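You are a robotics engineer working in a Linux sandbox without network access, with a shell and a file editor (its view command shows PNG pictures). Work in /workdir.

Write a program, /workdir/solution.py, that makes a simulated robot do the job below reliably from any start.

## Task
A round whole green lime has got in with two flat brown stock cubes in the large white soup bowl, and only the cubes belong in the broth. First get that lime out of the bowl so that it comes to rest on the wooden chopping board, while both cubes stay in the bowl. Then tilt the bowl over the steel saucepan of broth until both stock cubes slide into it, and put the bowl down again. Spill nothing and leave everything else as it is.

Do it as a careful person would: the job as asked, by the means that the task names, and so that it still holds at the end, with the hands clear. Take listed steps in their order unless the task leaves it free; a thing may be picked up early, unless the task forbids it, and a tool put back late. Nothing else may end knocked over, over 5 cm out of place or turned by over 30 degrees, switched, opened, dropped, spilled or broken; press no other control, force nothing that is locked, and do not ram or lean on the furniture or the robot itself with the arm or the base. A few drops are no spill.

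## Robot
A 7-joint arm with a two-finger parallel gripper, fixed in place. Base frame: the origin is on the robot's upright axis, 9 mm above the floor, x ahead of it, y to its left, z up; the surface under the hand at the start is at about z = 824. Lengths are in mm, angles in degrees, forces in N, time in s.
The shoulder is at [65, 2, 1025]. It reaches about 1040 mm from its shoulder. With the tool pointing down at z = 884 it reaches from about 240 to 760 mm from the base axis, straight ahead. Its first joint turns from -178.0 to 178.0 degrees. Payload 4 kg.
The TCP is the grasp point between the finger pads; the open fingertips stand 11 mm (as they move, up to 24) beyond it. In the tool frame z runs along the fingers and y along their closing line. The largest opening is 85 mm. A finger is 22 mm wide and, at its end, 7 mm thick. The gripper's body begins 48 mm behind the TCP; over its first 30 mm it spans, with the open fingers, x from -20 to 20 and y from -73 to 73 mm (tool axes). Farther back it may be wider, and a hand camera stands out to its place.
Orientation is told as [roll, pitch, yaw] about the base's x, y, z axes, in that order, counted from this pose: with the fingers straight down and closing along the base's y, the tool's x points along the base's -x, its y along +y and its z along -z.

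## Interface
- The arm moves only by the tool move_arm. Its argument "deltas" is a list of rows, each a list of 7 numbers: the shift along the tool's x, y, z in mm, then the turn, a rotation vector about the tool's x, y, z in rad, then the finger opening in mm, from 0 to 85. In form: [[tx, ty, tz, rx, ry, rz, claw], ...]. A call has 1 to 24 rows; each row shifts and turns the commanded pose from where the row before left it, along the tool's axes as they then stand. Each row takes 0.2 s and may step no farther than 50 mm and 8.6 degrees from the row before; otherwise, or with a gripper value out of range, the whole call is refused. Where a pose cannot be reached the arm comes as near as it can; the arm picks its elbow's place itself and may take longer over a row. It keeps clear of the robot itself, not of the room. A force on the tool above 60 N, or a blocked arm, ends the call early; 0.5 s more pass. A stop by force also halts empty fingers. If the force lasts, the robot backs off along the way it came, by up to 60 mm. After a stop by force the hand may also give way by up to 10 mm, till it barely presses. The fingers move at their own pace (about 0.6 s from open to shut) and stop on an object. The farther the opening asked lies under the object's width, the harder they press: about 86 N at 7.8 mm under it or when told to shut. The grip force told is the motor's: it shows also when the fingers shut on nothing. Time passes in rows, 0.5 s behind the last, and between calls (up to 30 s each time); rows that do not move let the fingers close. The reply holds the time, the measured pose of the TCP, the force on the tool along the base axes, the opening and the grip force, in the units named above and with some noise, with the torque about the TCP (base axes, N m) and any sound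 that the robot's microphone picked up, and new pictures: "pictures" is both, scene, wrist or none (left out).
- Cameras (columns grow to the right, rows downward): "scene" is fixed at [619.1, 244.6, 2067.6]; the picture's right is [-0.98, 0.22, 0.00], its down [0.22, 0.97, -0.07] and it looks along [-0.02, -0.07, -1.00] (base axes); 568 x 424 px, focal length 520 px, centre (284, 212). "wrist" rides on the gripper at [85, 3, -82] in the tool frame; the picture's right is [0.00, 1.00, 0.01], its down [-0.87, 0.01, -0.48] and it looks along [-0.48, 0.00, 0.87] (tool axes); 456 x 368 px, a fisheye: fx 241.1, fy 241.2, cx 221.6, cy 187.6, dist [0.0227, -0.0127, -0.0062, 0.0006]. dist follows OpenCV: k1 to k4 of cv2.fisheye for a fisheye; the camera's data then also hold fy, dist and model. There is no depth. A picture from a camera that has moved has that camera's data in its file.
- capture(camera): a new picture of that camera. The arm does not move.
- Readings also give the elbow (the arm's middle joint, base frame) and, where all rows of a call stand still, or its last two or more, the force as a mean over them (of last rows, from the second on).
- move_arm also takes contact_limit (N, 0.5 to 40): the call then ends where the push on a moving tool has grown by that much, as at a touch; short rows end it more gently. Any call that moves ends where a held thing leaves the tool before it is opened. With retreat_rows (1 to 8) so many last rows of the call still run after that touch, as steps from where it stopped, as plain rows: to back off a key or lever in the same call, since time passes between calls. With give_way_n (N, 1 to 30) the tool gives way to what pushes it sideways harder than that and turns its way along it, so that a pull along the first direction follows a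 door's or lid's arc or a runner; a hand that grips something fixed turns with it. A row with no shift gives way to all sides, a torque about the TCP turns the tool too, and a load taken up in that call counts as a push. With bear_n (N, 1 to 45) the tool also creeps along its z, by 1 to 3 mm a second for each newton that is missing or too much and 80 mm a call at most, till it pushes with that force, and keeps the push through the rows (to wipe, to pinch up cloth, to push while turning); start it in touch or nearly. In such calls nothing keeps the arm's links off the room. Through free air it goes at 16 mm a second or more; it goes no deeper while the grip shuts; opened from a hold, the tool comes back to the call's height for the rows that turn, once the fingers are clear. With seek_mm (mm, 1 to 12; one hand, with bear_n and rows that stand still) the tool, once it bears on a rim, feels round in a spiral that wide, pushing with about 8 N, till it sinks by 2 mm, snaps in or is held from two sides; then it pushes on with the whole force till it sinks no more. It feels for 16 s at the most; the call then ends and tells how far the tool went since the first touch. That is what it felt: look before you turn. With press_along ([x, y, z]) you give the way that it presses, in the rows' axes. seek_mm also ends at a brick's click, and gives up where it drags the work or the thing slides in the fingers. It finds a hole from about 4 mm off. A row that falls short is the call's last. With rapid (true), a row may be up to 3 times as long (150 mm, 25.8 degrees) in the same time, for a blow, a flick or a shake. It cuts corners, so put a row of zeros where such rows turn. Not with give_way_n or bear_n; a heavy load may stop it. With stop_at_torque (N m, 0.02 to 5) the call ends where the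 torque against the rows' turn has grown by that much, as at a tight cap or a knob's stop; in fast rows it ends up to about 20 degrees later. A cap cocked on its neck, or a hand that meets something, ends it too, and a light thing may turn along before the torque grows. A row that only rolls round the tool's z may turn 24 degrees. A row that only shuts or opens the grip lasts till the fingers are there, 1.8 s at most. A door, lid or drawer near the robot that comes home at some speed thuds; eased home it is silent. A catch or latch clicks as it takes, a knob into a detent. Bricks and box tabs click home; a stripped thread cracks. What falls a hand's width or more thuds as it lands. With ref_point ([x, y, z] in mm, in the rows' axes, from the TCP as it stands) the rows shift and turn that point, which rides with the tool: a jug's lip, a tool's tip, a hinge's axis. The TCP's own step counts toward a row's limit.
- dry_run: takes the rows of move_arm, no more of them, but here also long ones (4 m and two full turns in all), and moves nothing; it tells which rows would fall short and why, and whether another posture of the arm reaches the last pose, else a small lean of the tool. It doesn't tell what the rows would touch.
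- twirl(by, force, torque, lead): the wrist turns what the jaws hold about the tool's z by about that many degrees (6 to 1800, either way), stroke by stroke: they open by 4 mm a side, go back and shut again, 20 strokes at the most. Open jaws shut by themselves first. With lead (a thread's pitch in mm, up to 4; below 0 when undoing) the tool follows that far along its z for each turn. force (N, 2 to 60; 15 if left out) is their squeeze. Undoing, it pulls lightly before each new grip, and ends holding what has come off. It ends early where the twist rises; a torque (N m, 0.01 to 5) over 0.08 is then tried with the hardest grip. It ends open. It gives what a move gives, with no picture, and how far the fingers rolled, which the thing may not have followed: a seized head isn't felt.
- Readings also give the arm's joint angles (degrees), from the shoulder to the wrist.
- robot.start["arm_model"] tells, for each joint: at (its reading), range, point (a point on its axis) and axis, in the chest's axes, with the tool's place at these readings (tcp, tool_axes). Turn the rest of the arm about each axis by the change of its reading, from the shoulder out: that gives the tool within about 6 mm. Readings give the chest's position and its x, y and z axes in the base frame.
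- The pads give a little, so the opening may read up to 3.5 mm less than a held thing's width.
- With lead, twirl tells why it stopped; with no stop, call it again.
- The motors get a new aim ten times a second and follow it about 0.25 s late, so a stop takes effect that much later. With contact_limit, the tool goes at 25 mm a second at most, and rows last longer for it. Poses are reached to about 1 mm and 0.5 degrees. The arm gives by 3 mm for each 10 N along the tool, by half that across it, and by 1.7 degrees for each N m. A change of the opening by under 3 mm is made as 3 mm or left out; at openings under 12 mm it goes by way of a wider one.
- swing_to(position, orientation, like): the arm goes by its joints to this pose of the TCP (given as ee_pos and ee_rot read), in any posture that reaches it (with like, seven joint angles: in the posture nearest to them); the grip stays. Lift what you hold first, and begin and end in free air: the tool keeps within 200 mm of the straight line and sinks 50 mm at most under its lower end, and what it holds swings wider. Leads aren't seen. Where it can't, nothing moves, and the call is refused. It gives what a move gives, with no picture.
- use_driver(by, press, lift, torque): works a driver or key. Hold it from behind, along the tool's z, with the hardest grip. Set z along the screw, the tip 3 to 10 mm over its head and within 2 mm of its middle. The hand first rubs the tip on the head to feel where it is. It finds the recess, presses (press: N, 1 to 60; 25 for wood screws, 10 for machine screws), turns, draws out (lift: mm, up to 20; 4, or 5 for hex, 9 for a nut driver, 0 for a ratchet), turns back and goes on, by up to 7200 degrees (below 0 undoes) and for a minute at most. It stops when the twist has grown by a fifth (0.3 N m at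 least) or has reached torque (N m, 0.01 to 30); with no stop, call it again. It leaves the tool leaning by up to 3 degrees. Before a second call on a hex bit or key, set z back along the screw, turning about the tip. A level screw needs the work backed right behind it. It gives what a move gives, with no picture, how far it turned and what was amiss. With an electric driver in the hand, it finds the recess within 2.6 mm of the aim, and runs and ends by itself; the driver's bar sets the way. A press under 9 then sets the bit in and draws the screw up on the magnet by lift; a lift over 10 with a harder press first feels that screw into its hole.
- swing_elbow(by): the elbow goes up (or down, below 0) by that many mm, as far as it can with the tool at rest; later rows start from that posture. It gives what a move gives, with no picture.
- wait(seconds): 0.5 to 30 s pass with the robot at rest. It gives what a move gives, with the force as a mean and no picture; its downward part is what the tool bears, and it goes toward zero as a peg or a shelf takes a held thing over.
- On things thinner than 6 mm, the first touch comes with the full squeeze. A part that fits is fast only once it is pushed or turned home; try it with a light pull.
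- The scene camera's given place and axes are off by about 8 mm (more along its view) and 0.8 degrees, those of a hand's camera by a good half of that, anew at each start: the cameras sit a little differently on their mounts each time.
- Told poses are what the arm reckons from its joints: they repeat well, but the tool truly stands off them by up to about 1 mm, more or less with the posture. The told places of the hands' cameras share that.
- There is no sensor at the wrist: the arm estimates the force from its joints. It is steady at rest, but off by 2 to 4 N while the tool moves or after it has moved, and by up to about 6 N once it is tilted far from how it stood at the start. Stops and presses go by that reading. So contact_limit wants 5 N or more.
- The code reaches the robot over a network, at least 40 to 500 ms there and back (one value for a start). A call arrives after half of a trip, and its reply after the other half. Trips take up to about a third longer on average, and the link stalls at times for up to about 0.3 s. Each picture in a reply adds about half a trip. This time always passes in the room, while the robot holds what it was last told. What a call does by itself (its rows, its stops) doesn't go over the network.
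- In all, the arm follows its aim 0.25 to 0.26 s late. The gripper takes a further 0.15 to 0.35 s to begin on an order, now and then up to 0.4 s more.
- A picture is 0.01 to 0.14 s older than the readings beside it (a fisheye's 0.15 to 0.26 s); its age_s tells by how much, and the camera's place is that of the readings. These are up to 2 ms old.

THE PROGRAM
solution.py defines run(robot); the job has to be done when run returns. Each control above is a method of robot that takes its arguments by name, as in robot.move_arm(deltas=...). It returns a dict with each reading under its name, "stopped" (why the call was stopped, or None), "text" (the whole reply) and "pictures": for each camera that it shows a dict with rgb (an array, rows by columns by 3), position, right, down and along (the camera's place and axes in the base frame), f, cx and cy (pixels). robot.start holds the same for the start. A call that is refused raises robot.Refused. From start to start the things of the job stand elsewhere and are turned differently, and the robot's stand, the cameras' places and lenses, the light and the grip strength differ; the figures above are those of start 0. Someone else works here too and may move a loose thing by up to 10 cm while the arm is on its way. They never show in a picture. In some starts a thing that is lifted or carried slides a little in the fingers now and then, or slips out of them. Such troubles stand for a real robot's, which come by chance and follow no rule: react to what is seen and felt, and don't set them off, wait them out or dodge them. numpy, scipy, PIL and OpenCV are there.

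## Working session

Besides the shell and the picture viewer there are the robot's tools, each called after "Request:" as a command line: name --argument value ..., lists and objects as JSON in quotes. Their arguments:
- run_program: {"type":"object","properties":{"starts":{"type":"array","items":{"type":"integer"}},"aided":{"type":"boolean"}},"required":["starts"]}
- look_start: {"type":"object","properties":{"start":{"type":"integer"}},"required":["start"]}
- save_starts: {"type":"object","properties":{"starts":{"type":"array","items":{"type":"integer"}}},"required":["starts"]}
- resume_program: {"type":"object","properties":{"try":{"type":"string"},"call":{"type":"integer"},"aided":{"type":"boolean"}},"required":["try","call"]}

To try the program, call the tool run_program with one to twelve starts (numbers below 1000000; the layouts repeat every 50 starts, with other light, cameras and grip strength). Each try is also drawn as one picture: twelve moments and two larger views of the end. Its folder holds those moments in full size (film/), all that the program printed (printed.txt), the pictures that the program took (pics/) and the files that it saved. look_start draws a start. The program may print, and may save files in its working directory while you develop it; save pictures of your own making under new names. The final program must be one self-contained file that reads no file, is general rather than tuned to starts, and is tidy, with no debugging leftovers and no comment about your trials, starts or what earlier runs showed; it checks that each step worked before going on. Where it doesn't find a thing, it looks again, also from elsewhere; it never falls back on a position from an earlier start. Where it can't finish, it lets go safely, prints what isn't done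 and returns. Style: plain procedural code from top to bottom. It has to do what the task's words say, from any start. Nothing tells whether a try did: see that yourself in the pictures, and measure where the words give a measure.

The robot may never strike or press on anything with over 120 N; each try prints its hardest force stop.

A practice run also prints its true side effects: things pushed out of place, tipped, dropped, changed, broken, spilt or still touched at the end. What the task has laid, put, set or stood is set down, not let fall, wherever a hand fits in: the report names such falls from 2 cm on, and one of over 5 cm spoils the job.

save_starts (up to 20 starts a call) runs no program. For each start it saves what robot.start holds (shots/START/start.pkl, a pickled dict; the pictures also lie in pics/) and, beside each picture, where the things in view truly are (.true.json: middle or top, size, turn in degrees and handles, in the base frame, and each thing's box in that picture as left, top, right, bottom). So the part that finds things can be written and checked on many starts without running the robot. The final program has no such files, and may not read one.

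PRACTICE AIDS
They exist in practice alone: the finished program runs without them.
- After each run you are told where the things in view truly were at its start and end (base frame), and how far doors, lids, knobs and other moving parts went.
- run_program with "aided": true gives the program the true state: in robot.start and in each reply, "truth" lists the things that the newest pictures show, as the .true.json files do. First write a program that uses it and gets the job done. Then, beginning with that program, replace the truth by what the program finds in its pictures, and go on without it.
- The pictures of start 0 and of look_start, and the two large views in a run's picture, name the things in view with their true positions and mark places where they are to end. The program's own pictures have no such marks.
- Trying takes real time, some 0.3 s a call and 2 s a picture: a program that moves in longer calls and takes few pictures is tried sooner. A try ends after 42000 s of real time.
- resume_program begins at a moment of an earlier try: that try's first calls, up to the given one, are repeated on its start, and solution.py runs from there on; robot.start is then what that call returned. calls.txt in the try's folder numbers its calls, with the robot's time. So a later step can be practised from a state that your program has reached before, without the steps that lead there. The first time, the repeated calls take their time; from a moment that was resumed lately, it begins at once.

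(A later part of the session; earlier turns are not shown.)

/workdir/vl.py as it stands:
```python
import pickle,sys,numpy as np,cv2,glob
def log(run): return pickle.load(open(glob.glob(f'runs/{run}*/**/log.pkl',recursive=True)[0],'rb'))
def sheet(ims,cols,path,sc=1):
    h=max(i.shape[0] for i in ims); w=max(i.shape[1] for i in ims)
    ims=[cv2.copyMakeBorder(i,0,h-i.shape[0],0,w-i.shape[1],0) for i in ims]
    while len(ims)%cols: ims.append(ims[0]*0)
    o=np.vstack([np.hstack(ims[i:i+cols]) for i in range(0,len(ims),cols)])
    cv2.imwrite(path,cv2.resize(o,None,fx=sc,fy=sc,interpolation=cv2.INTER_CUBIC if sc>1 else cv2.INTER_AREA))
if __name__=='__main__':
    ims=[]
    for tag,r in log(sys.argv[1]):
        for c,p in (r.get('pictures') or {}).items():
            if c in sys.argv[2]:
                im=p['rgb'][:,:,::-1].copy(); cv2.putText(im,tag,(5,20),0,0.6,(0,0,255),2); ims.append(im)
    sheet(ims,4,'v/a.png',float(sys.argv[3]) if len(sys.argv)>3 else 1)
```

View /workdir/v/a.png

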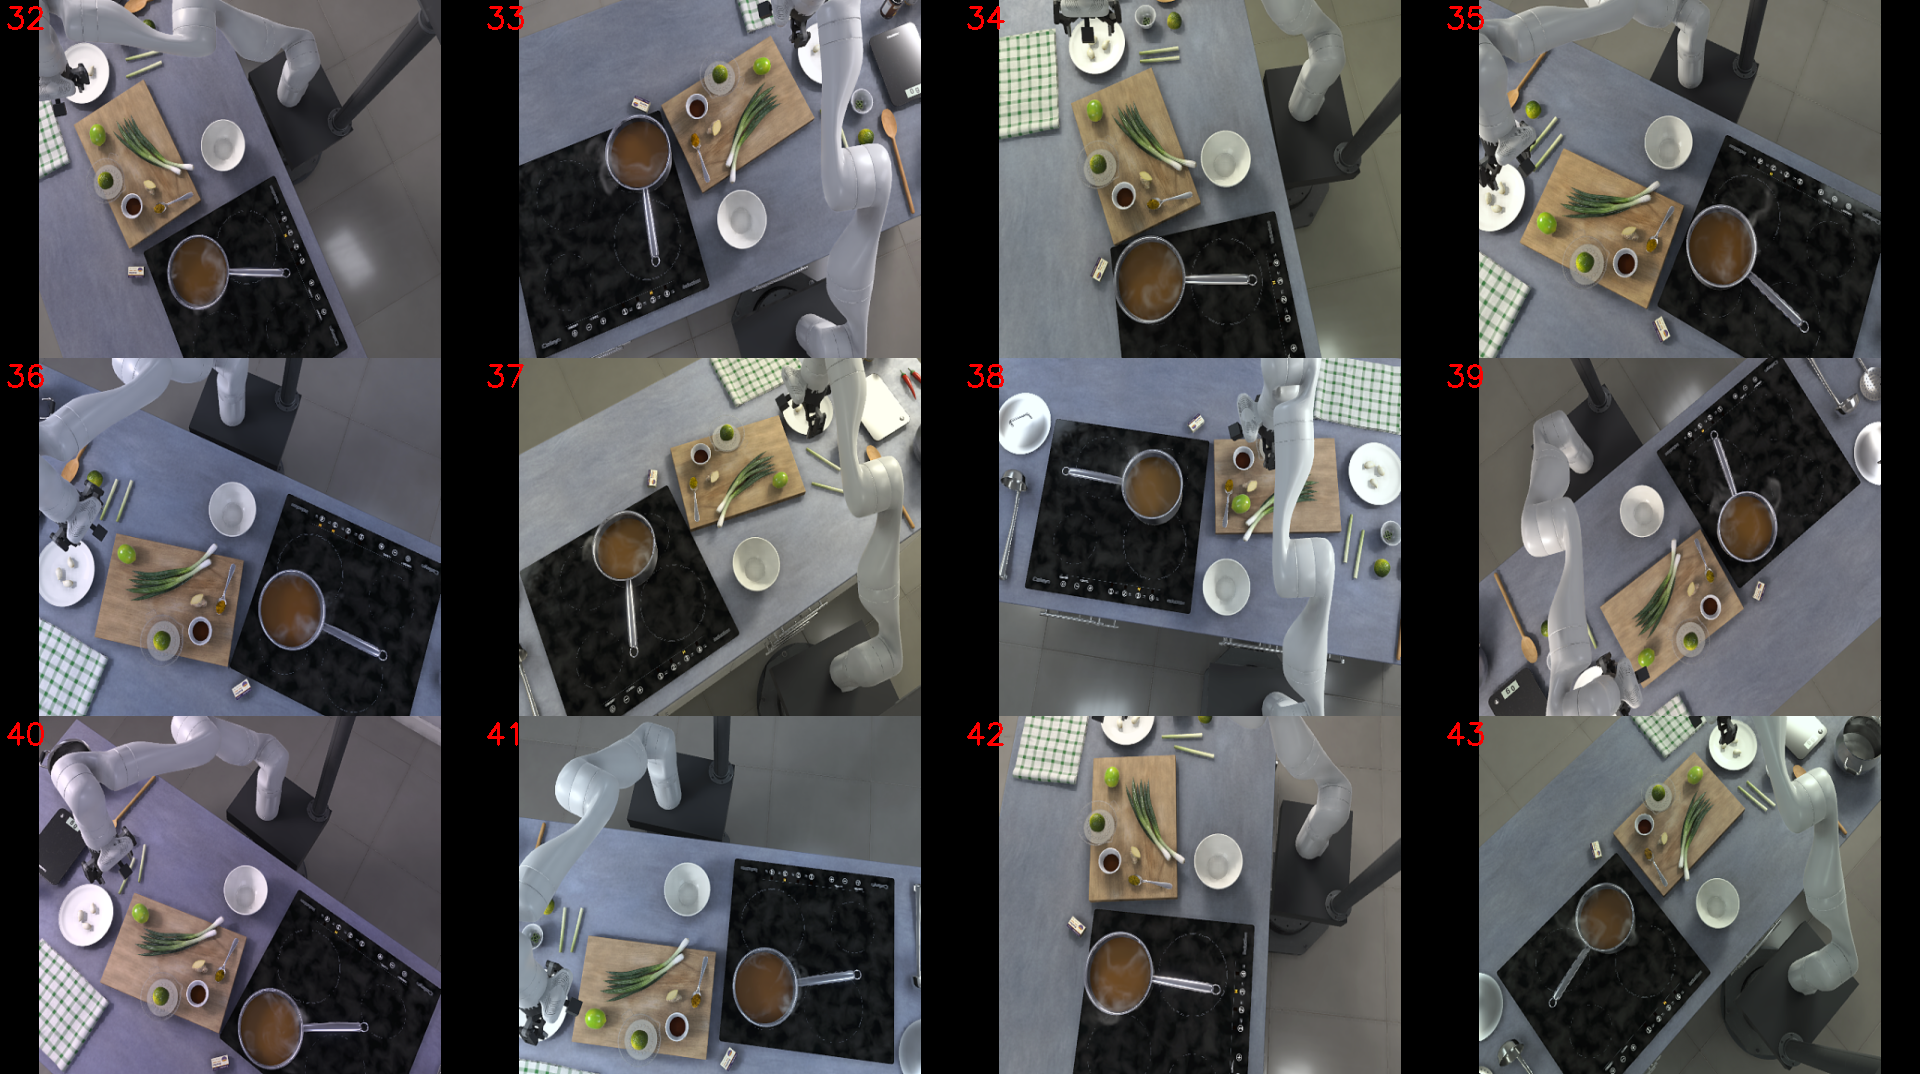

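View /workdir/runs/040_start38/film.png

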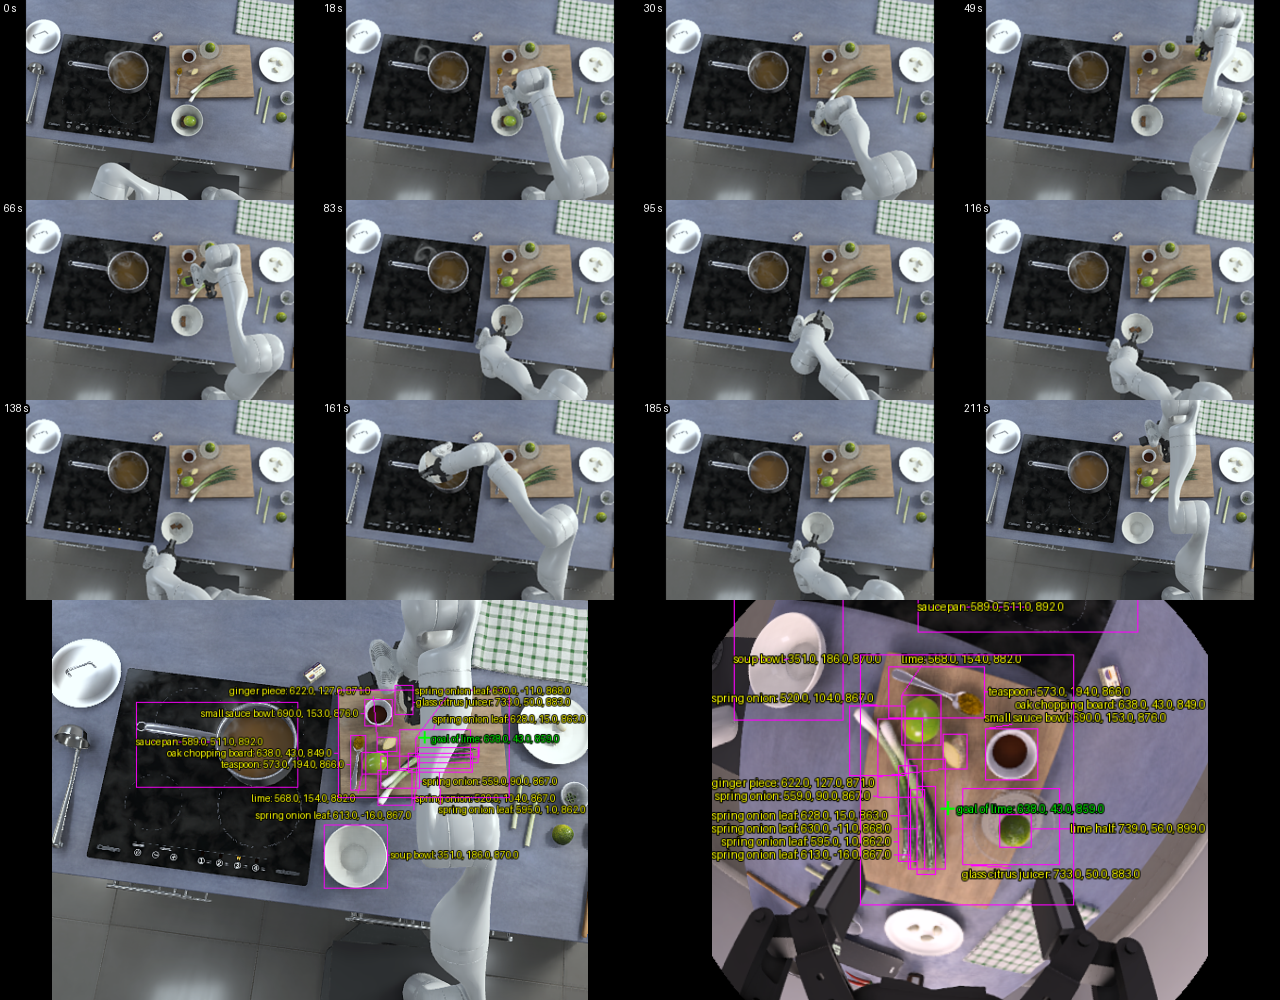

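```bash
cd /workdir && sed -n 350,768p solution.py
```

```text
    attitude = (turn([0, 1, 0], -WALL_LEAN) @ turn(UP, -90) @ TOOL_DOWN).T
    centre = attitude @ [radius + 2.5, 0.0, 0.0] - (RIM_DEPTH - FINGER_TIP) * UP
    pinch = 15.0 * UP
    turned = Rotation.from_euler("xzy", slip[..., [0, 2, 1]], degrees=True).as_matrix()
    return turned @ (centre - pinch) + pinch + slip[..., 2:] * [0, 1, 1], turned @ attitude


def bowl_edges(radius, slips, eye):
    """For each slip: points on the rim and the outline, a step across the edge at each, and which show."""
    centres, attitudes = bowl_in_tool(radius, slips)
    centres, axis = centres[:, None, :], attitudes[:, None, :, 2]
    circle = heading(np.arange(0.0, 360.0, 7.5))
    spokes = circle @ attitudes.swapaxes(1, 2)
    rim = centres + (radius - 0.5) * spokes

    focus = centres + BOWL_FOCUS * radius * axis
    ratio = radius / norm(eye - focus)[..., None]
    to_eye = unit(eye - focus)
    side = unit(np.cross(axis, to_eye))
    around = circle[:, :1] * side + circle[:, 1:2] * np.cross(to_eye, side)
    grazed = ratio * to_eye + np.sqrt(np.maximum(1 - ratio ** 2, 0)) * around
    outline = focus + radius * grazed
    depth = ((centres - outline) * axis).sum(axis=-1) / radius

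    points = np.concatenate([rim, outline], axis=1)
    across = np.concatenate([unit(np.cross(np.cross(axis, spokes), rim - eye)), grazed], axis=1)
    exists = np.concatenate([np.ones(depth.shape, bool), (depth > 0.05) & (depth < 0.8)], axis=1)
    return points, across, exists & ~behind_fingers(points, eye)


def behind_fingers(points, eye):
    """Which points of the tool's frame the nearly shut fingers hide from the hand camera."""
    rays = points - eye
    crossing = eye + rays * ((11 - eye[0]) / np.minimum(rays[..., :1], -1e-6))
    span = 15 + 1.3 * np.maximum(-8 - crossing[..., 2], 0)
    return (points[..., 0] < 11) & (crossing[..., 2] < FINGER_TIP) & (np.abs(crossing[..., 1]) < span)


def fit_slip(pic, tool, radius, last):
    """The slip whose bowl edges best match the hand camera's picture, and how well they do."""
    grey = cv2.GaussianBlur(np.asarray(pic["rgb"], np.float32)[..., :2].mean(axis=-1), (0, 0), 1.2)
    gy, gx = np.gradient(grey)
    slope = gx + 1j * gy
    edges = np.exp(2j * np.angle(slope)) * np.abs(slope) ** 2 / (np.abs(slope) ** 2 + 4.0)
    fields = {blur: ndimage.gaussian_filter(edges, blur) for blur in (4.0, 2.5, 1.0)}

    def match(slips, blur):
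        points, across, shown = bowl_edges(radius, slips, (camera(pic)[0] - tool[0]) @ tool[1])
        uv, beside = project(pic, tool[0] + np.array([points, points + across]) @ tool[1].T)
        seen = ndimage.map_coordinates(fields[blur], [uv[..., 1], uv[..., 0]], order=1)
        agreement = (seen * np.exp(-2j * np.angle((beside - uv) @ [1, 1j]))).real
        return (agreement * shown).sum(axis=1) / (shown.sum(axis=1) + 10)

    def refine(slip):
        draws = np.random.default_rng(0)
        for blur, spread in ((4.0, 3.0), (2.5, 2.0), (2.5, 1.5), (1.0, 1.2), (1.0, 0.8), (1.0, 0.5), (1.0, 0.3)):
            slips = np.vstack([slip, slip + spread * draws.standard_normal((200, 5))])
            scores = match(slips, blur) - 4e-4 * (slips[:, 2:4] ** 2).sum(axis=1)
            slip = slips[scores.argmax()]
        return scores.max(), slip

    best = refine(last)
    if best[0] < 0.55:
        slips = np.mgrid[-4:61:4, -64:65:4, 0:1, 0:1, -4:25:4].reshape(5, -1).T.astype(float)
        seeds = slips[np.argsort(match(slips, 4.0))[-10:]]
        best = max([best, *map(refine, seeds)], key=lambda found: found[0])
    return best


def shows_cubes(pic, centre, attitude, radius):
    """Whether anything brown is seen through the held bowl's opening."""
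    opening = ring_grid(np.zeros(3), radius * np.sqrt(np.linspace(0.01, 0.8, 60)))
    rgb, inside = colours(pic, centre + opening @ attitude.T)
    return np.mean(is_brown(rgb) & inside) > 0.004


# ---------------------------------------------------------------- the arm

def begin(robot):
    """Everything that the steps share."""
    start = robot.start
    model = start["arm_model"]
    job = SimpleNamespace(robot=robot, reading=start, claw=OPEN, holding=None, doubts=0, pictures={},
                          mount=np.zeros(6), gains={"scene": np.ones(3), "wrist": np.ones(3)})
    job.shoulder = np.add(start["chest position"], np.dot(model["point"][1], start["chest axes"]))
    job.hand_length = norm(np.subtract(model["tcp"], model["point"][5]))
    keep_pictures(job, start)
    job.early = list(job.pictures.values())
    position, rotation = tool_pose(job)
    job.camera_offset = (job.pictures["wrist"]["position"] - position) @ rotation
    return job


def keep_pictures(job, reply):
    """Pictures share their camera's mount and gain arrays, so later corrections reach them too."""
    for name, pic in (reply.get("pictures") or {}).items():
        mount = job.mount if name == "wrist" else np.zeros(6)
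        job.pictures[name] = dict(pic, mount=mount, gain=job.gains[name])


def capture(job, name):
    keep_pictures(job, job.robot.capture(camera=name))
    return job.pictures[name]


def tool_pose(job):
    rotation = Rotation.from_euler("xyz", job.reading["ee_rot"], degrees=True).as_matrix()
    return np.array(job.reading["ee_pos"], float), rotation @ TOOL_DOWN


def bearing(job, point):
    return angle_of(point[:3] - job.shoulder)


def stretch(job, pose):
    """Distance from the shoulder to the wrist."""
    return norm(pose[0] - job.hand_length * pose[1][:, 2] - job.shoulder)


def drawn_in(job, pose):
    """The pose, shifted towards the robot on its level as far as the reach demands."""
    wrist = pose[0] - job.hand_length * pose[1][:, 2] - job.shoulder
    excess = norm(wrist[:2]) - np.sqrt(WRIST_REACH ** 2 - wrist[2] ** 2)
    return pose[0] - max(excess, 0.0) * heading(angle_of(wrist)), pose[1]


def tip_length(opening):
    """How far the fingertips stand beyond the TCP."""
    return np.interp(opening, [0, 30, 45, 60, 72, 85], [FINGER_TIP, 23.5, 22, 19, 16, 11])


def rows_through(job, positions, rotations):
    position, rotation = tool_pose(job)
    rows = []
    for target, attitude in zip(positions, rotations):
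        rows.append([*((target - position) @ rotation).tolist(), *turn_between(rotation, attitude).tolist(), job.claw])
        position, rotation = target, attitude
    return rows


def send(job, rows, **options):
    """One call of the arm; tells whether all its rows ran."""
    job.reading = job.robot.move_arm(deltas=rows, **options)
    keep_pictures(job, job.reading)
    return not job.reading["stopped"] and "out of reach" not in job.reading["text"]


def move(job, poses, step=36.0, spin=6.5, claw=None, pictures="none", **options):
    """Go through the poses at up to so many mm and degrees a row; tells whether the last one was reached.

    With a thing in the hand, the arm speeds up and slows down gradually.
    """
    if claw is not None:
        job.claw = float(np.clip(claw, 0.0, OPEN))
    positions, rotations = map(np.array, zip(tool_pose(job), *poses))
    turns = np.degrees([norm(turn_between(a, b)) for a, b in zip(rotations, rotations[1:])])
    lengths = np.maximum(norm(np.diff(positions, axis=0)) / step, turns / spin) + 1e-6
    marks = np.append(0.0, np.cumsum(lengths))
    attitude_at = Slerp(marks, Rotation.from_matrix(rotations))
    ramp = 3 if job.holding and "contact_limit" not in options else 0
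    stages = np.linspace(0.0, marks[-1], int(np.ceil(marks[-1] / (23 - ramp))) + 1)
    for first, last in zip(stages, stages[1:]):
        count = np.arange(1, np.ceil(last - first) + ramp + 1)
        speeds = np.minimum(np.minimum(count, count[::-1]), ramp + 1)
        along = np.minimum(first + (last - first) * np.cumsum(speeds) / speeds.sum(), marks[-1])
        places = np.transpose([np.interp(along, marks, coordinate) for coordinate in positions.T])
        rows = rows_through(job, places, attitude_at(along).as_matrix())
        shown = pictures if last == stages[-1] else "none"
        if not send(job, rows + [[0.0] * 6 + [job.claw]] * (shown != "none"), pictures=shown, **options):
            if shown != pictures:
                capture(job, pictures)
            return False
    position, rotation = tool_pose(job)
    return norm(position - positions[-1]) < 6 and np.degrees(norm(turn_between(rotation, rotations[-1]))) < 3


def set_claw(job, opening, rows=2, **options):
    job.claw = float(np.clip(opening, 0.0, OPEN))
    send(job, [[0.0] * 6 + [job.claw]] * rows, **options)


def travel(job, pose, **options):
    """Go to a pose by a way that stays as high as its higher end."""
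    position, rotation = tool_pose(job)
    way = [pose]
    if norm(pose[0][:2] - position[:2]) > 100:
        if pose[0][2] > position[2] + 20:
            corner = (at_height(position, pose[0][2]), rotation)
        else:
            corner = (at_height(pose[0], position[2]), pose[1])
        if stretch(job, corner) < WRIST_REACH:
            way.insert(0, corner)
    return move(job, way, **options)


def back_off(job, distance, step=15, **options):
    position, rotation = tool_pose(job)
    return move(job, [(position - distance * rotation[:, 2], rotation)], step=step, **options)


def lower_to_touch(job, pose, limit, beyond):
    """Lower the held thing until it bears, to at most `beyond` under the pose; an early touch is tried again."""
    for _ in range(3):
        move(job, [(pose[0] - beyond * UP, pose[1])], step=2.5, contact_limit=limit)
        if tool_pose(job)[0][2] < pose[0][2] + 4:
            return


def view_pose(job, target, height, yaw=0.0, roll=0.0, aside=0.0):
    """Tool pose with the hand camera over a target, leaning back as far as the reach demands."""
    out = bearing(job, target)
    upright = turn(UP, out - 90 + yaw) @ TOOL_DOWN
    eye = height * (UP + 0.2 * upright[:, 0]) + aside * upright[:, 1]
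    for lean in range(0, 50, 5):
        back = turn(heading(out + 90), -lean)
        rotation = back @ upright @ turn([1, 0, 0], roll)
        pose = (target[:3] + back @ eye - rotation @ job.camera_offset, rotation)
        if stretch(job, pose) < WRIST_REACH - 10:
            break
    return pose


def look_at(job, target, height, **view):
    travel(job, view_pose(job, target, height, **view), pictures="wrist",
           claw=None if job.holding else OPEN)
    return job.pictures["wrist"]


def swing_over(job, target, height):
    """Like look_at, but by the joints and into the working posture, with the elbow up."""
    position, rotation = view_pose(job, target, height)
    orientation = Rotation.from_matrix(rotation @ TOOL_DOWN).as_euler("xyz", degrees=True)
    try:
        job.reading = job.robot.swing_to(position=position.tolist(), orientation=orientation.tolist(),
                                         like=[float(bearing(job, target)), 10, 0, 70, 0, 100, 90])
    except job.robot.Refused:
        return look_at(job, target, height)
    set_claw(job, OPEN, rows=1, pictures="wrist")
    return job.pictures["wrist"]


# ---------------------------------------------------------------- finding the bowl and the pan

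def search_bowl(job):
    """Rough rim of the bowl with the lime in it; its white also sets the cameras' colour balance."""
    below = tool_pose(job)[0] - 310 * UP
    out = bearing(job, below)
    for side in (None, 0, 45, -45):
        if side is not None:
            swing_over(job, at_height(job.shoulder + 380 * heading(out + side), below[2]), 380)
            capture(job, "scene")
        found = {}
        for name, pic in job.pictures.items():
            score, rim = spot_bowl(pic, below, 600, BOWL_RADIUS, np.arange(0.8, 1.25, 0.03), with_lime=True)
            if score > 0.5:
                found[name] = rim
                balance_white(pic, rim)
        if found:
            return found.get("wrist", found.get("scene"))
    raise Unfinished("no white bowl with a lime in it is to be seen")


def balance_white(pic, rim):
    rgb, inside = colours(pic, ring_grid(rim, rim[3] * np.linspace(0.75, 0.95, 10)))
    usable = inside & ((rgb / pic["gain"]).max(axis=-1) < 250)
    if usable.sum() > 100:
        white = np.median(rgb[usable], axis=0)
        pic["gain"] *= white.mean() / white


def measure_bowl(job):
    """Measure the bowl's rim, and with it the hand camera's mount, from four views."""
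    rim = search_bowl(job)
    job.early.append(swing_over(job, rim, 340))
    job.early.append(capture(job, "scene"))
    for _ in range(4):
        views = []
        for height, view in ((340, {}), (200, dict(yaw=-80, roll=-22, aside=-50)),
                             (200, dict(yaw=-80, roll=22, aside=50)), (165, {})):
            pic = look_at(job, rim, height, **view)
            score, seen = spot_bowl(pic, rim, 220, rim[3], np.arange(0.85, 1.16, 0.025), with_lime=True)
            if score < 0.45:
                break
            edge, rim = trace_rim(pic, seen)
            if len(edge) < 50:
                break
            views.append((pic, sight_lines(pic, edge)))
        else:
            fitted, mount, misfit = fit_rim_and_mount(views, rim)
            if misfit < 0.9 and abs(fitted[3] / BOWL_RADIUS - 1) < 0.15:
                job.bowl, job.mount[:] = fitted, mount
                job.counter_z = fitted[2] - BOWL_HEIGHT * fitted[3]
                job.board_z = job.counter_z + BOARD_HEIGHT * fitted[3]
                balance_white(pic, fitted)
                return
    raise Unfinished("the bowl could not be measured")


def locate_bowl(job):
    """Look down on the standing bowl and update its place; gives the picture."""
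    height = 175
    for _ in range(6):
        pic = look_at(job, job.bowl, height)
        score, seen = spot_bowl(pic, job.bowl, height + 40, job.bowl[3])
        if score < 0.58:
            height = 330
            continue
        seen = trace_rim(pic, seen)[1]
        moved = norm(seen[:2] - job.bowl[:2])
        job.bowl[:2] = seen[:2]
        if moved < 20 and height == 175:
            return pic
        height = 175
    raise Unfinished("the bowl is not to be seen standing on the counter")


def locate_pan(job):
    """Find the saucepan and confirm its place from two views that agree."""
    radius = PAN_RADIUS * job.bowl[3]
    level = at_height(job.bowl, job.counter_z + PAN_HEIGHT * job.bowl[3])
    for side in (None, 35, 0, -35, 70):
        if side is None:
            pictures = [capture(job, "scene"), *job.early]
        else:
            ahead = at_height(job.shoulder + 560 * heading(bearing(job, level) + side), level[2])
            pictures = [look_at(job, ahead, 330), capture(job, "scene")]
        sightings = (spot_pan(pic, level, 700, radius) for pic in pictures)
        rough = next((rim for score, rim in sightings if score > 0.42), None)
        if rough is None:
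            continue
        scores, rims = zip(*(spot_pan(look_at(job, rough, 250, aside=aside), rough, 240, radius)
                             for aside in (-70, 50)))
        if min(scores) > 0.42 and norm(rims[1] - rims[0]) < 16:
            job.pan = rims[1]
            return
    raise Unfinished("the saucepan is not to be seen")


def needs_new_look(job, seems_moved):
    """Whether to measure a thing anew after a last glance at it; two new measurements outweigh the glance."""
    job.doubts = (job.doubts + 1) % 3 if seems_moved else 0
    return job.doubts > 0


# ---------------------------------------------------------------- the lime

def was_there_before(job, middle):
    """Whether a green thing outside the bowl is one of those that lay there from the start."""
    if norm(middle[:2] - job.bowl[:2]) < 0.7 * job.bowl[3]:
        return False
    return any(norm(patch[0] - middle) < 32 for pic in job.early for patch in lime_outlines(pic, middle, 70, 1.5))


def sight_lime(job, pic, around, half):
    """Middle and outline of our lime in a picture, or None."""
    patches = lime_outlines(pic, around, half, 0.6 if half < 200 else 2.0)
    return next((patch for patch in patches if not was_there_before(job, patch[0])), None)


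def search_lime(job, near):
    near = at_height(near, job.board_z + 12)
    for shift in (0, 200, -200):
        pic = look_at(job, near + shift * heading(bearing(job, near) + 90), 360)
        patch = sight_lime(job, pic, near, 450) or sight_lime(job, capture(job, "scene"), near, 600)
        if patch:
            return patch[0]
    raise Unfinished("the lime is not to be seen")


def measure_lime(job, near):
    """Place, size and axis of the lime from two views that agree."""
    for _ in range(5):
        views = []
        for aside in (-55, 55):
            pic = look_at(job, near, 195, aside=aside)
            patch = sight_lime(job, pic, near, 130)
            if patch is None:
                near = search_lime(job, near)
                break
            near = patch[0]
            views.append((pic, sight_lines(pic, patch[1])))
        else:
            lime = fit_lime(views, near)
            if lime["misfit"] < 1.2 and 12 < lime["middle"][2] - job.counter_z < 75:
                return lime
    raise Unfinished("the lime could not be measured")


def room_at_bowl(job, pose, opening, within):
    """Least gap between the bowl's wall and the hand on its way along its axis to a pose."""
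    outer, tip = opening / 2 + 7, tip_length(opening)
    corners = np.array([(sx * x, sy * y, z - back) for sx in (-1, 1) for sy in (-1, 1) for back in (0, 15, 30, 45)
                        for x, y, z in ((11, outer, tip), (11, outer + 8, tip - 35), (20, 70, -48))])
    points = pose[0] + corners @ pose[1].T - job.bowl[:3]
    wall = wall_radius(job.bowl[3], -points[:, 2])
    off_axis = norm(points[:, :2])
    return np.maximum(wall - 4 - off_axis if within else off_axis - wall - 6, points[:, 2]).min()


def plan_lime_grasp(job, lime):
    """Tool pose and width for a deep grip across the lime's waist, or as near to that as the bowl allows."""
    to_bowl = job.bowl[:2] - lime["middle"][:2]
    within = norm(to_bowl) < 0.7 * job.bowl[3]
    deepest = lime["middle"][2] - job.counter_z - CUBE_TOP * job.bowl[3] - 2 if within else lime["radius"] - 7
    easy = bearing(job, lime["middle"]) - 120
    choices = []
    for skew, penalty in ((0, 0), (12, 1.5), (-12, 1.5), (25, 5), (-25, 5), (90, 8)):
        yaw = easy + (lime["yaw"] + skew - easy + 90) % 180 - 90
        width = 2 * lime["radius"] * norm(heading(skew) * [1.0, 1.22, 0.0])
        for lean in (0, 8, 15) if within else (0, -10, -20, -30):
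            rotation = turn(heading(angle_of(to_bowl) + 90), lean) @ turn(UP, yaw) @ TOOL_DOWN
            for depth in np.clip([8, 10, 12, 14, 16], 0, max(deepest, 8)):
                pose = (lime["middle"] - (tip_length(width) - depth) * rotation[:, 2], rotation)
                room = min(room_at_bowl(job, pose, width + LIME_MARGIN, within), 2.5)
                choices.append((room + 0.4 * depth - penalty - 0.05 * abs(lean), pose, width))
    return max(choices, key=lambda choice: choice[0])[1:]


def squeeze_lime(job, width):
```

```bash
cd /workdir && cat runs/040_start38/calls.txt | cut -c1-220; ls runs/040_start38/pics | tr '\n' ' '
```

```text
1 4.1 s swing_to
2 4.8 s move_arm
3 4.9 s capture
4 5.9 s move_arm
5 9.4 s move_arm
6 11.8 s move_arm
7 15.3 s move_arm
8 16.7 s move_arm
9 18.1 s move_arm
10 20.5 s move_arm
11 22.7 s move_arm
12 24.5 s move_arm
13 28.1 s move_arm
14 29.3 s move_arm
15 30.2 s move_arm
16 31.2 s move_arm
17 32.4 s move_arm
18 33.5 s move_arm
19 34.7 s move_arm
20 35.8 s move_arm
21 36.8 s move_arm
22 37.8 s move_arm
23 38.9 s move_arm
24 39.9 s move_arm
25 41.1 s move_arm
26 42.3 s move_arm
27 45.8 s move_arm
28 49.4 s move_arm
29 51.6 s move_arm
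30 54.8 s move_arm
31 58.0 s move_arm
32 60.6 s move_arm
33 62.2 s move_arm
34 63.5 s move_arm
35 64.9 s move_arm
36 66.2 s move_arm
37 67.9 s move_arm
38 68.0 s capture
39 71.0 s move_arm
40 72.5 s move_arm
41 76.1 s move_arm
42 79.1 s move_arm
43 82.9 s move_arm
44 84.2 s move_arm
45 86.4 s move_arm
46 89.1 s move_arm
47 89.1 s capture
48 90.3 s move_arm
49 91.7 s move_arm
50 95.4 s move_arm
51 99.4 s move_arm
52 100.8 s move_arm
53 103.9 s move_arm
54 105.1 s move_arm
55 108.2 s move_arm
56 112.1 s move_arm
57 113.4 s move_arm
58 115.7 s move_arm
59 119.3 s move_arm
60 120.5 s move_arm
61 121.8 s move_arm
62 125.6 s move_arm
63 129.6 s move_arm
64 131.1 s move_arm
65 134.2 s move_arm
66 137.5 s move_arm
67 141.1 s move_arm
68 142.7 s move_arm
69 144.8 s move_arm
70 148.3 s move_arm
71 152.6 s move_arm
72 157.3 s move_arm
73 160.9 s move_arm
74 164.6 s move_arm
75 167.7 s move_arm
76 173.1 s move_arm
77 177.8 s move_arm
78 180.0 s move_arm
79 182.1 s move_arm
80 184.9 s move_arm
81 187.0 s move_arm
82 188.3 s move_arm
83 192.1 s move_arm
84 196.1 s move_arm
85 197.5 s move_arm
86 200.5 s move_arm
87 204.1 s move_arm
88 207.5 s move_arm
89 209.1 s move_arm
90 211.0 s move_arm
000_scene.json 000_scene.png 000_wrist.json 000_wrist.png 002_wrist.json 002_wrist.png 003_scene.json 003_scene.png 004_wrist.json 004_wrist.png 005_wrist.json 005_wrist.png 006_wrist.json 006_wrist.png 008_wrist.json 008_wrist.png 009_wrist.json 009_wrist.png 010_wrist.json 010_wrist.png 012_wrist.json 012_wrist.png 013_wrist.json 013_wrist.png 014_wrist.json 014_wrist.png 034_wrist.json 034_wrist.png 037_wrist.json 037_wrist.png 039_wrist.json 039_wrist.png 045_wrist.json 045_wrist.png 047_wrist.json 047_wrist.png 048_scene.json 048_scene.png 049_wrist.json 049_wrist.png 050_wrist.json 050_wrist.png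 051_wrist.json 051_wrist.png 053_wrist.json 053_wrist.png 057_wrist.json 057_wrist.png 060_wrist.json 060_wrist.png 065_wrist.json 065_wrist.png 068_wrist.json 068_wrist.png 069_wrist.json 069_wrist.png 070_wrist.json 070_wrist.png 074_wrist.json 074_wrist.png 081_wrist.json 081_wrist.png 084_wrist.json 084_wrist.png 085_wrist.json 085_wrist.png 089_wrist.json 089_wrist.png 092_wrist.json 092_wrist.png 094_wrist.json 094_wrist.png 095_wrist.json 095_wrist.png 097_wrist.json 097_wrist.png 098_wrist.json 098_wrist.png 099_wrist.json 099_wrist.png 101_wrist.json 101_wrist.png 102_wrist.json 102_wrist.png 103_wrist.json 103_wrist.png 109_wrist.json 109_wrist.png 112_wrist.json 112_wrist.png 113_wrist.json 113_wrist.png 114_wrist.json 114_wrist.png 116_wrist.json 116_wrist.png 
```

View /workdir/runs/040_start34/film.png

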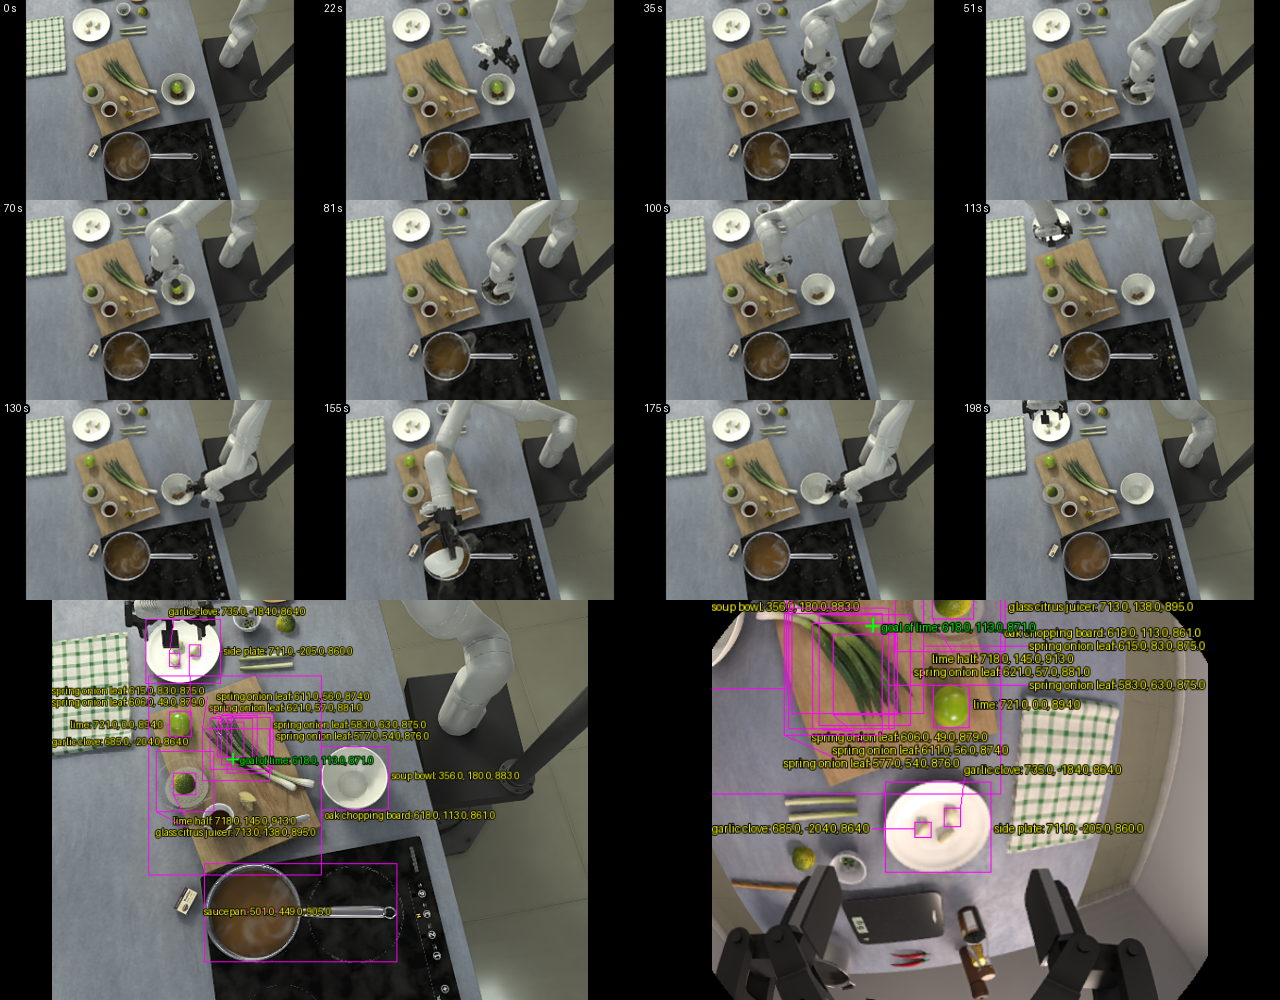

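```bash
cd /workdir && cat build.sh; cat dev.py; cat mont.py; cat tr.sh; cat show.py
```

```text
cat p1_vision.py p2_motion.py p3_steps.py > sol.py
if [ "$1" = final ]; then cp sol.py solution.py; else cat sol.py dev.py $1 > solution.py; fi
python3 -c "import solution"


import pickle as _pk
np.set_printoptions(precision=1,suppress=True,linewidth=200,legacy='1.25')
_LOG=[]; _STACK=['']; _OUT=[]; _J={}
def _fmt(v):
    if isinstance(v,dict): return '<pic>' if 'rgb' in v else '{'+' '.join(k[:3]+'='+_fmt(x) for k,x in v.items())+'}'
    if isinstance(v,(tuple,list)): return '('+' '.join(map(_fmt,v))+')'
    if isinstance(v,np.ndarray): return str(v) if v.size<9 else '..'
    if isinstance(v,(float,np.floating)): return '%.2f'%v
    return str(v) if not isinstance(v,SimpleNamespace) else ''
def _wrap(n):
    f=globals()[n]
    def g(*a,**k):
        _STACK.append(n)
        try: r=f(*a,**k)
        finally: _STACK.pop()
        if n=='begin': _J['j']=r
        _OUT.append('      %s -> %s'%(n,_fmt(r))); return r
    globals()[n]=g
for _n in 'begin search_bowl measure_bowl fit_rim_and_mount locate_bowl spot_bowl spot_pan locate_pan fit_lime measure_lime search_lime grip_lime squeeze_lime holds_lime board_shift free_spot find_board carry_lime release_lime lower_to_touch lies_on_board count_cubes pick_bowl carry_to_pan pour put_bowl_down release_bowl fit_slip shows_cubes choose_lip_side shows_spill'.split():
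    if _n in globals(): _wrap(_n)
class _Spy:
    def __init__(s,r): s.r=r; s.start=r.start; s.Refused=r.Refused; _LOG.append(('start',r.start))
    def __getattr__(s,n):
        def f(**k):
            r=getattr(s.r,n)(**k); i=len(_LOG); j=_J.get('j')
            r['_state']={a:_pk.loads(_pk.dumps(getattr(j,a))) for a in ('mount','gains','bowl','pan','slip','stand','board_z') if hasattr(j,a)}
            _LOG.append(('%d %s'%(i,_STACK[-1]),r))
            if 'ee_pos' in r:
                extra=[l[:110] for l in r['text'].split('\n') if l.split(':')[0] not in ('t','ee_pos','ee_rot','contact_force','ft_torque','width','grip_force','joint angles','elbow','chest position','chest axes') and 'joints allow' not in l and 'mean' not in l]
                _OUT.append('%d %s t%.0f %s F%s w%.1f g%.0f j%s %s %s'%(i,_STACK[-1],r['t'],np.array(r['ee_pos']),np.round(r['contact_force']).astype(int),r['width'],r['grip_force'],np.round(r['joint angles']).astype(int),'P' if r.get('pictures') else '',extra or ''))
            if r.get('truth') and j is not None and j.holding=='bowl' and 'ee_pos' in r:
                Rt=Rotation.from_euler('xyz',r['ee_rot'],degrees=True).as_matrix()@TOOL_DOWN; c,A=bowl_in_tool(j.bowl[3],np.zeros(5))
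                for t in r['truth']:
                    if t['name']=='soup bowl': _OUT[-1]+=' TRUESLIP %s tilt %.0f/%.0f'%((np.array(t['centre'])-r['ee_pos'])@Rt-(c-A[:,2]*.455*j.bowl[3]),t['tilt'],np.degrees(np.arccos((Rt@A)[2,2])))
            if r.get('truth'):
                _OUT.append('         TRUE '+' | '.join('%s %s t%.0f'%(t['name'][-4:],np.round(t['centre']).astype(int),t.get('tilt',0)) for t in r['truth'] if t['name'] in ('lime','soup bowl','stock cube','saucepan') and 'centre' in t))
            return r
        return f
_run=run
def run(robot):
    try: _run(_Spy(robot))
    finally:
        _pk.dump(_LOG,open('log.pkl','wb')); open('trace.txt','w').write('\n'.join(_OUT)+'\n')
import pickle,sys,numpy as np,cv2
def load(s): return pickle.load(open(f'shots/{s}/start.pkl','rb'))
if __name__=='__main__':
    cam=sys.argv[1]; ss=list(map(int,sys.argv[3:]))
    ims=[]
    for s in ss:
        im=np.array(load(s)['pictures'][cam]['rgb'])[:,:,::-1].copy()
        cv2.putText(im,str(s),(5,20),0,0.7,(0,0,255),2); ims.append(im)
    while len(ims)%3: ims.append(ims[0]*0)
    cv2.imwrite(sys.argv[2],np.vstack([np.hstack(ims[i:i+3]) for i in range(0,len(ims),3)]))
# usage: tr.sh run from to
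awk -v a=$2 -v b=$3 '/^[0-9]+ /{n=$1} n>=a&&n<=b' runs/$1/trace.txt | sed -E 's/ j\[[^]]*\]//; s/ \| epan[^|]*//; s/ \| (bowl|cube).*//; s/the force on the tool changed by as much as was asked.*/TOUCH/; s/; the commande.*//' | awk '/TRUE /{printf " T%s", substr($0,index($0,"TRUE")+4); next}{printf "\n%s",$0}' | tr -s ' '; echo
import sys
from vl import *
# usage: show.py run scale cols idx[s]...
L=log(sys.argv[1]); ims=[]
for a in sys.argv[4:]:
    tag,r=L[int(a.rstrip('s'))]; im=r['pictures']['scene' if a.endswith('s') else 'wrist']['rgb'][:,:,::-1].copy()
    if a.endswith('s'): im=cv2.resize(im,(493,368),interpolation=cv2.INTER_AREA)
    cv2.putText(im,tag,(5,24),0,0.8,(0,0,255),2); ims.append(im)
sheet(ims,int(sys.argv[3]),'v/a.png',float(sys.argv[2]))
```

```bash
cd /workdir && cat > ps.py <<'E'
import sys,cv2,numpy as np
run,out,cols=sys.argv[1],sys.argv[2],int(sys.argv[3]); ims=[]
for a in sys.argv[4:]:
    im=cv2.imread(f'runs/{run}/pics/{int(a):03d}_wrist.png'); cv2.putText(im,a,(5,24),0,0.8,(0,0,255),2); ims.append(im)
while len(ims)%cols: ims.append(ims[0]*0)
cv2.imwrite(out,np.vstack([np.hstack(ims[i:i+cols]) for i in range(0,len(ims),cols)]))
E
python3 ps.py 040_start38 v/a.png 4 12 34 37 39 45 51 53 57 60 65 68 69 70 74 81 84; ls runs/040_start34/pics | grep wrist.png | tr '\n' ' '; cat runs/040_start38/pics/057_wrist.json
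```

```text
000_wrist.png 003_wrist.png 005_wrist.png 006_wrist.png 007_wrist.png 009_wrist.png 010_wrist.png 011_wrist.png 013_wrist.png 014_wrist.png 016_wrist.png 033_wrist.png 036_wrist.png 037_wrist.png 039_wrist.png 040_wrist.png 042_wrist.png 043_wrist.png 070_wrist.png 076_wrist.png 078_wrist.png 080_wrist.png 081_wrist.png 082_wrist.png 084_wrist.png 088_wrist.png 091_wrist.png 092_wrist.png 094_wrist.png 095_wrist.png 096_wrist.png 098_wrist.png 099_wrist.png 101_wrist.png 102_wrist.png 108_wrist.png 111_wrist.png 112_wrist.png 113_wrist.png 115_wrist.png {"position": [327.0, 260.6, 991.8], "right": [0.888, -0.266, 0.3751], "down": [-0.4154, -0.8139, 0.4062], "along": [0.1972, -0.5165, -0.8333], "f": 242.0, "cx": 227.6, "cy": 188.9, "fy": 242.0, "dist": [-0.0005, -0.0039, -0.0058, 0.0006], "model": "fisheye", "age_s": 0.213}
```

View /workdir/v/a.png

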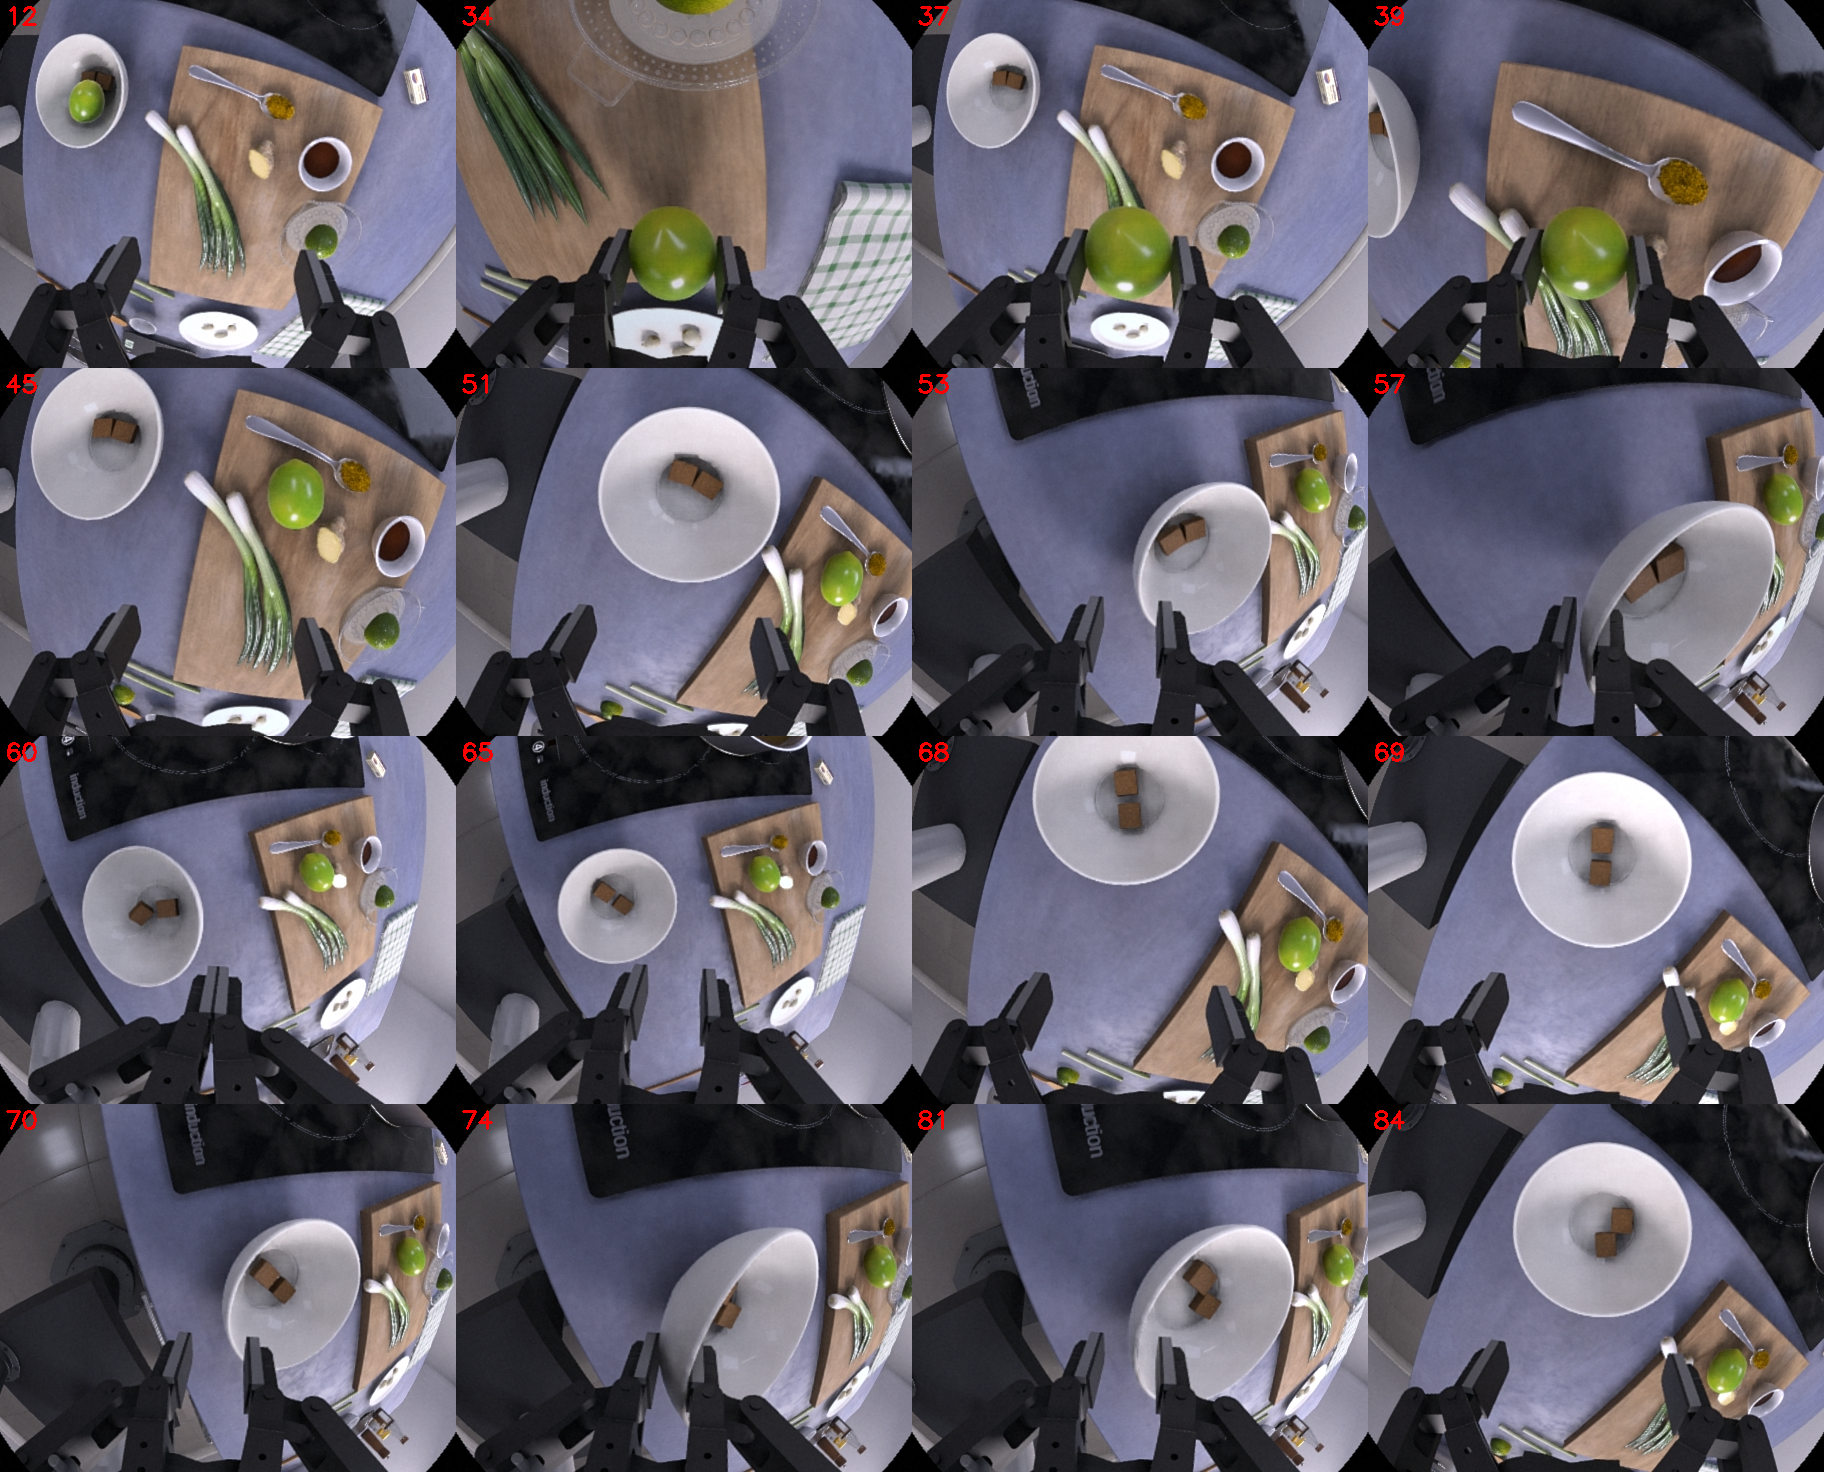

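```bash
cd /workdir && cp solution.py final_v1.py && mkdir -p v1 && cp p1_vision.py p2_motion.py p3_steps.py v1/ && sh build.sh && python3 ps.py 040_start34 v/a.png 4 14 16 33 36 37 39 40 42 43 70 76 78
```

```text
(no output)
```

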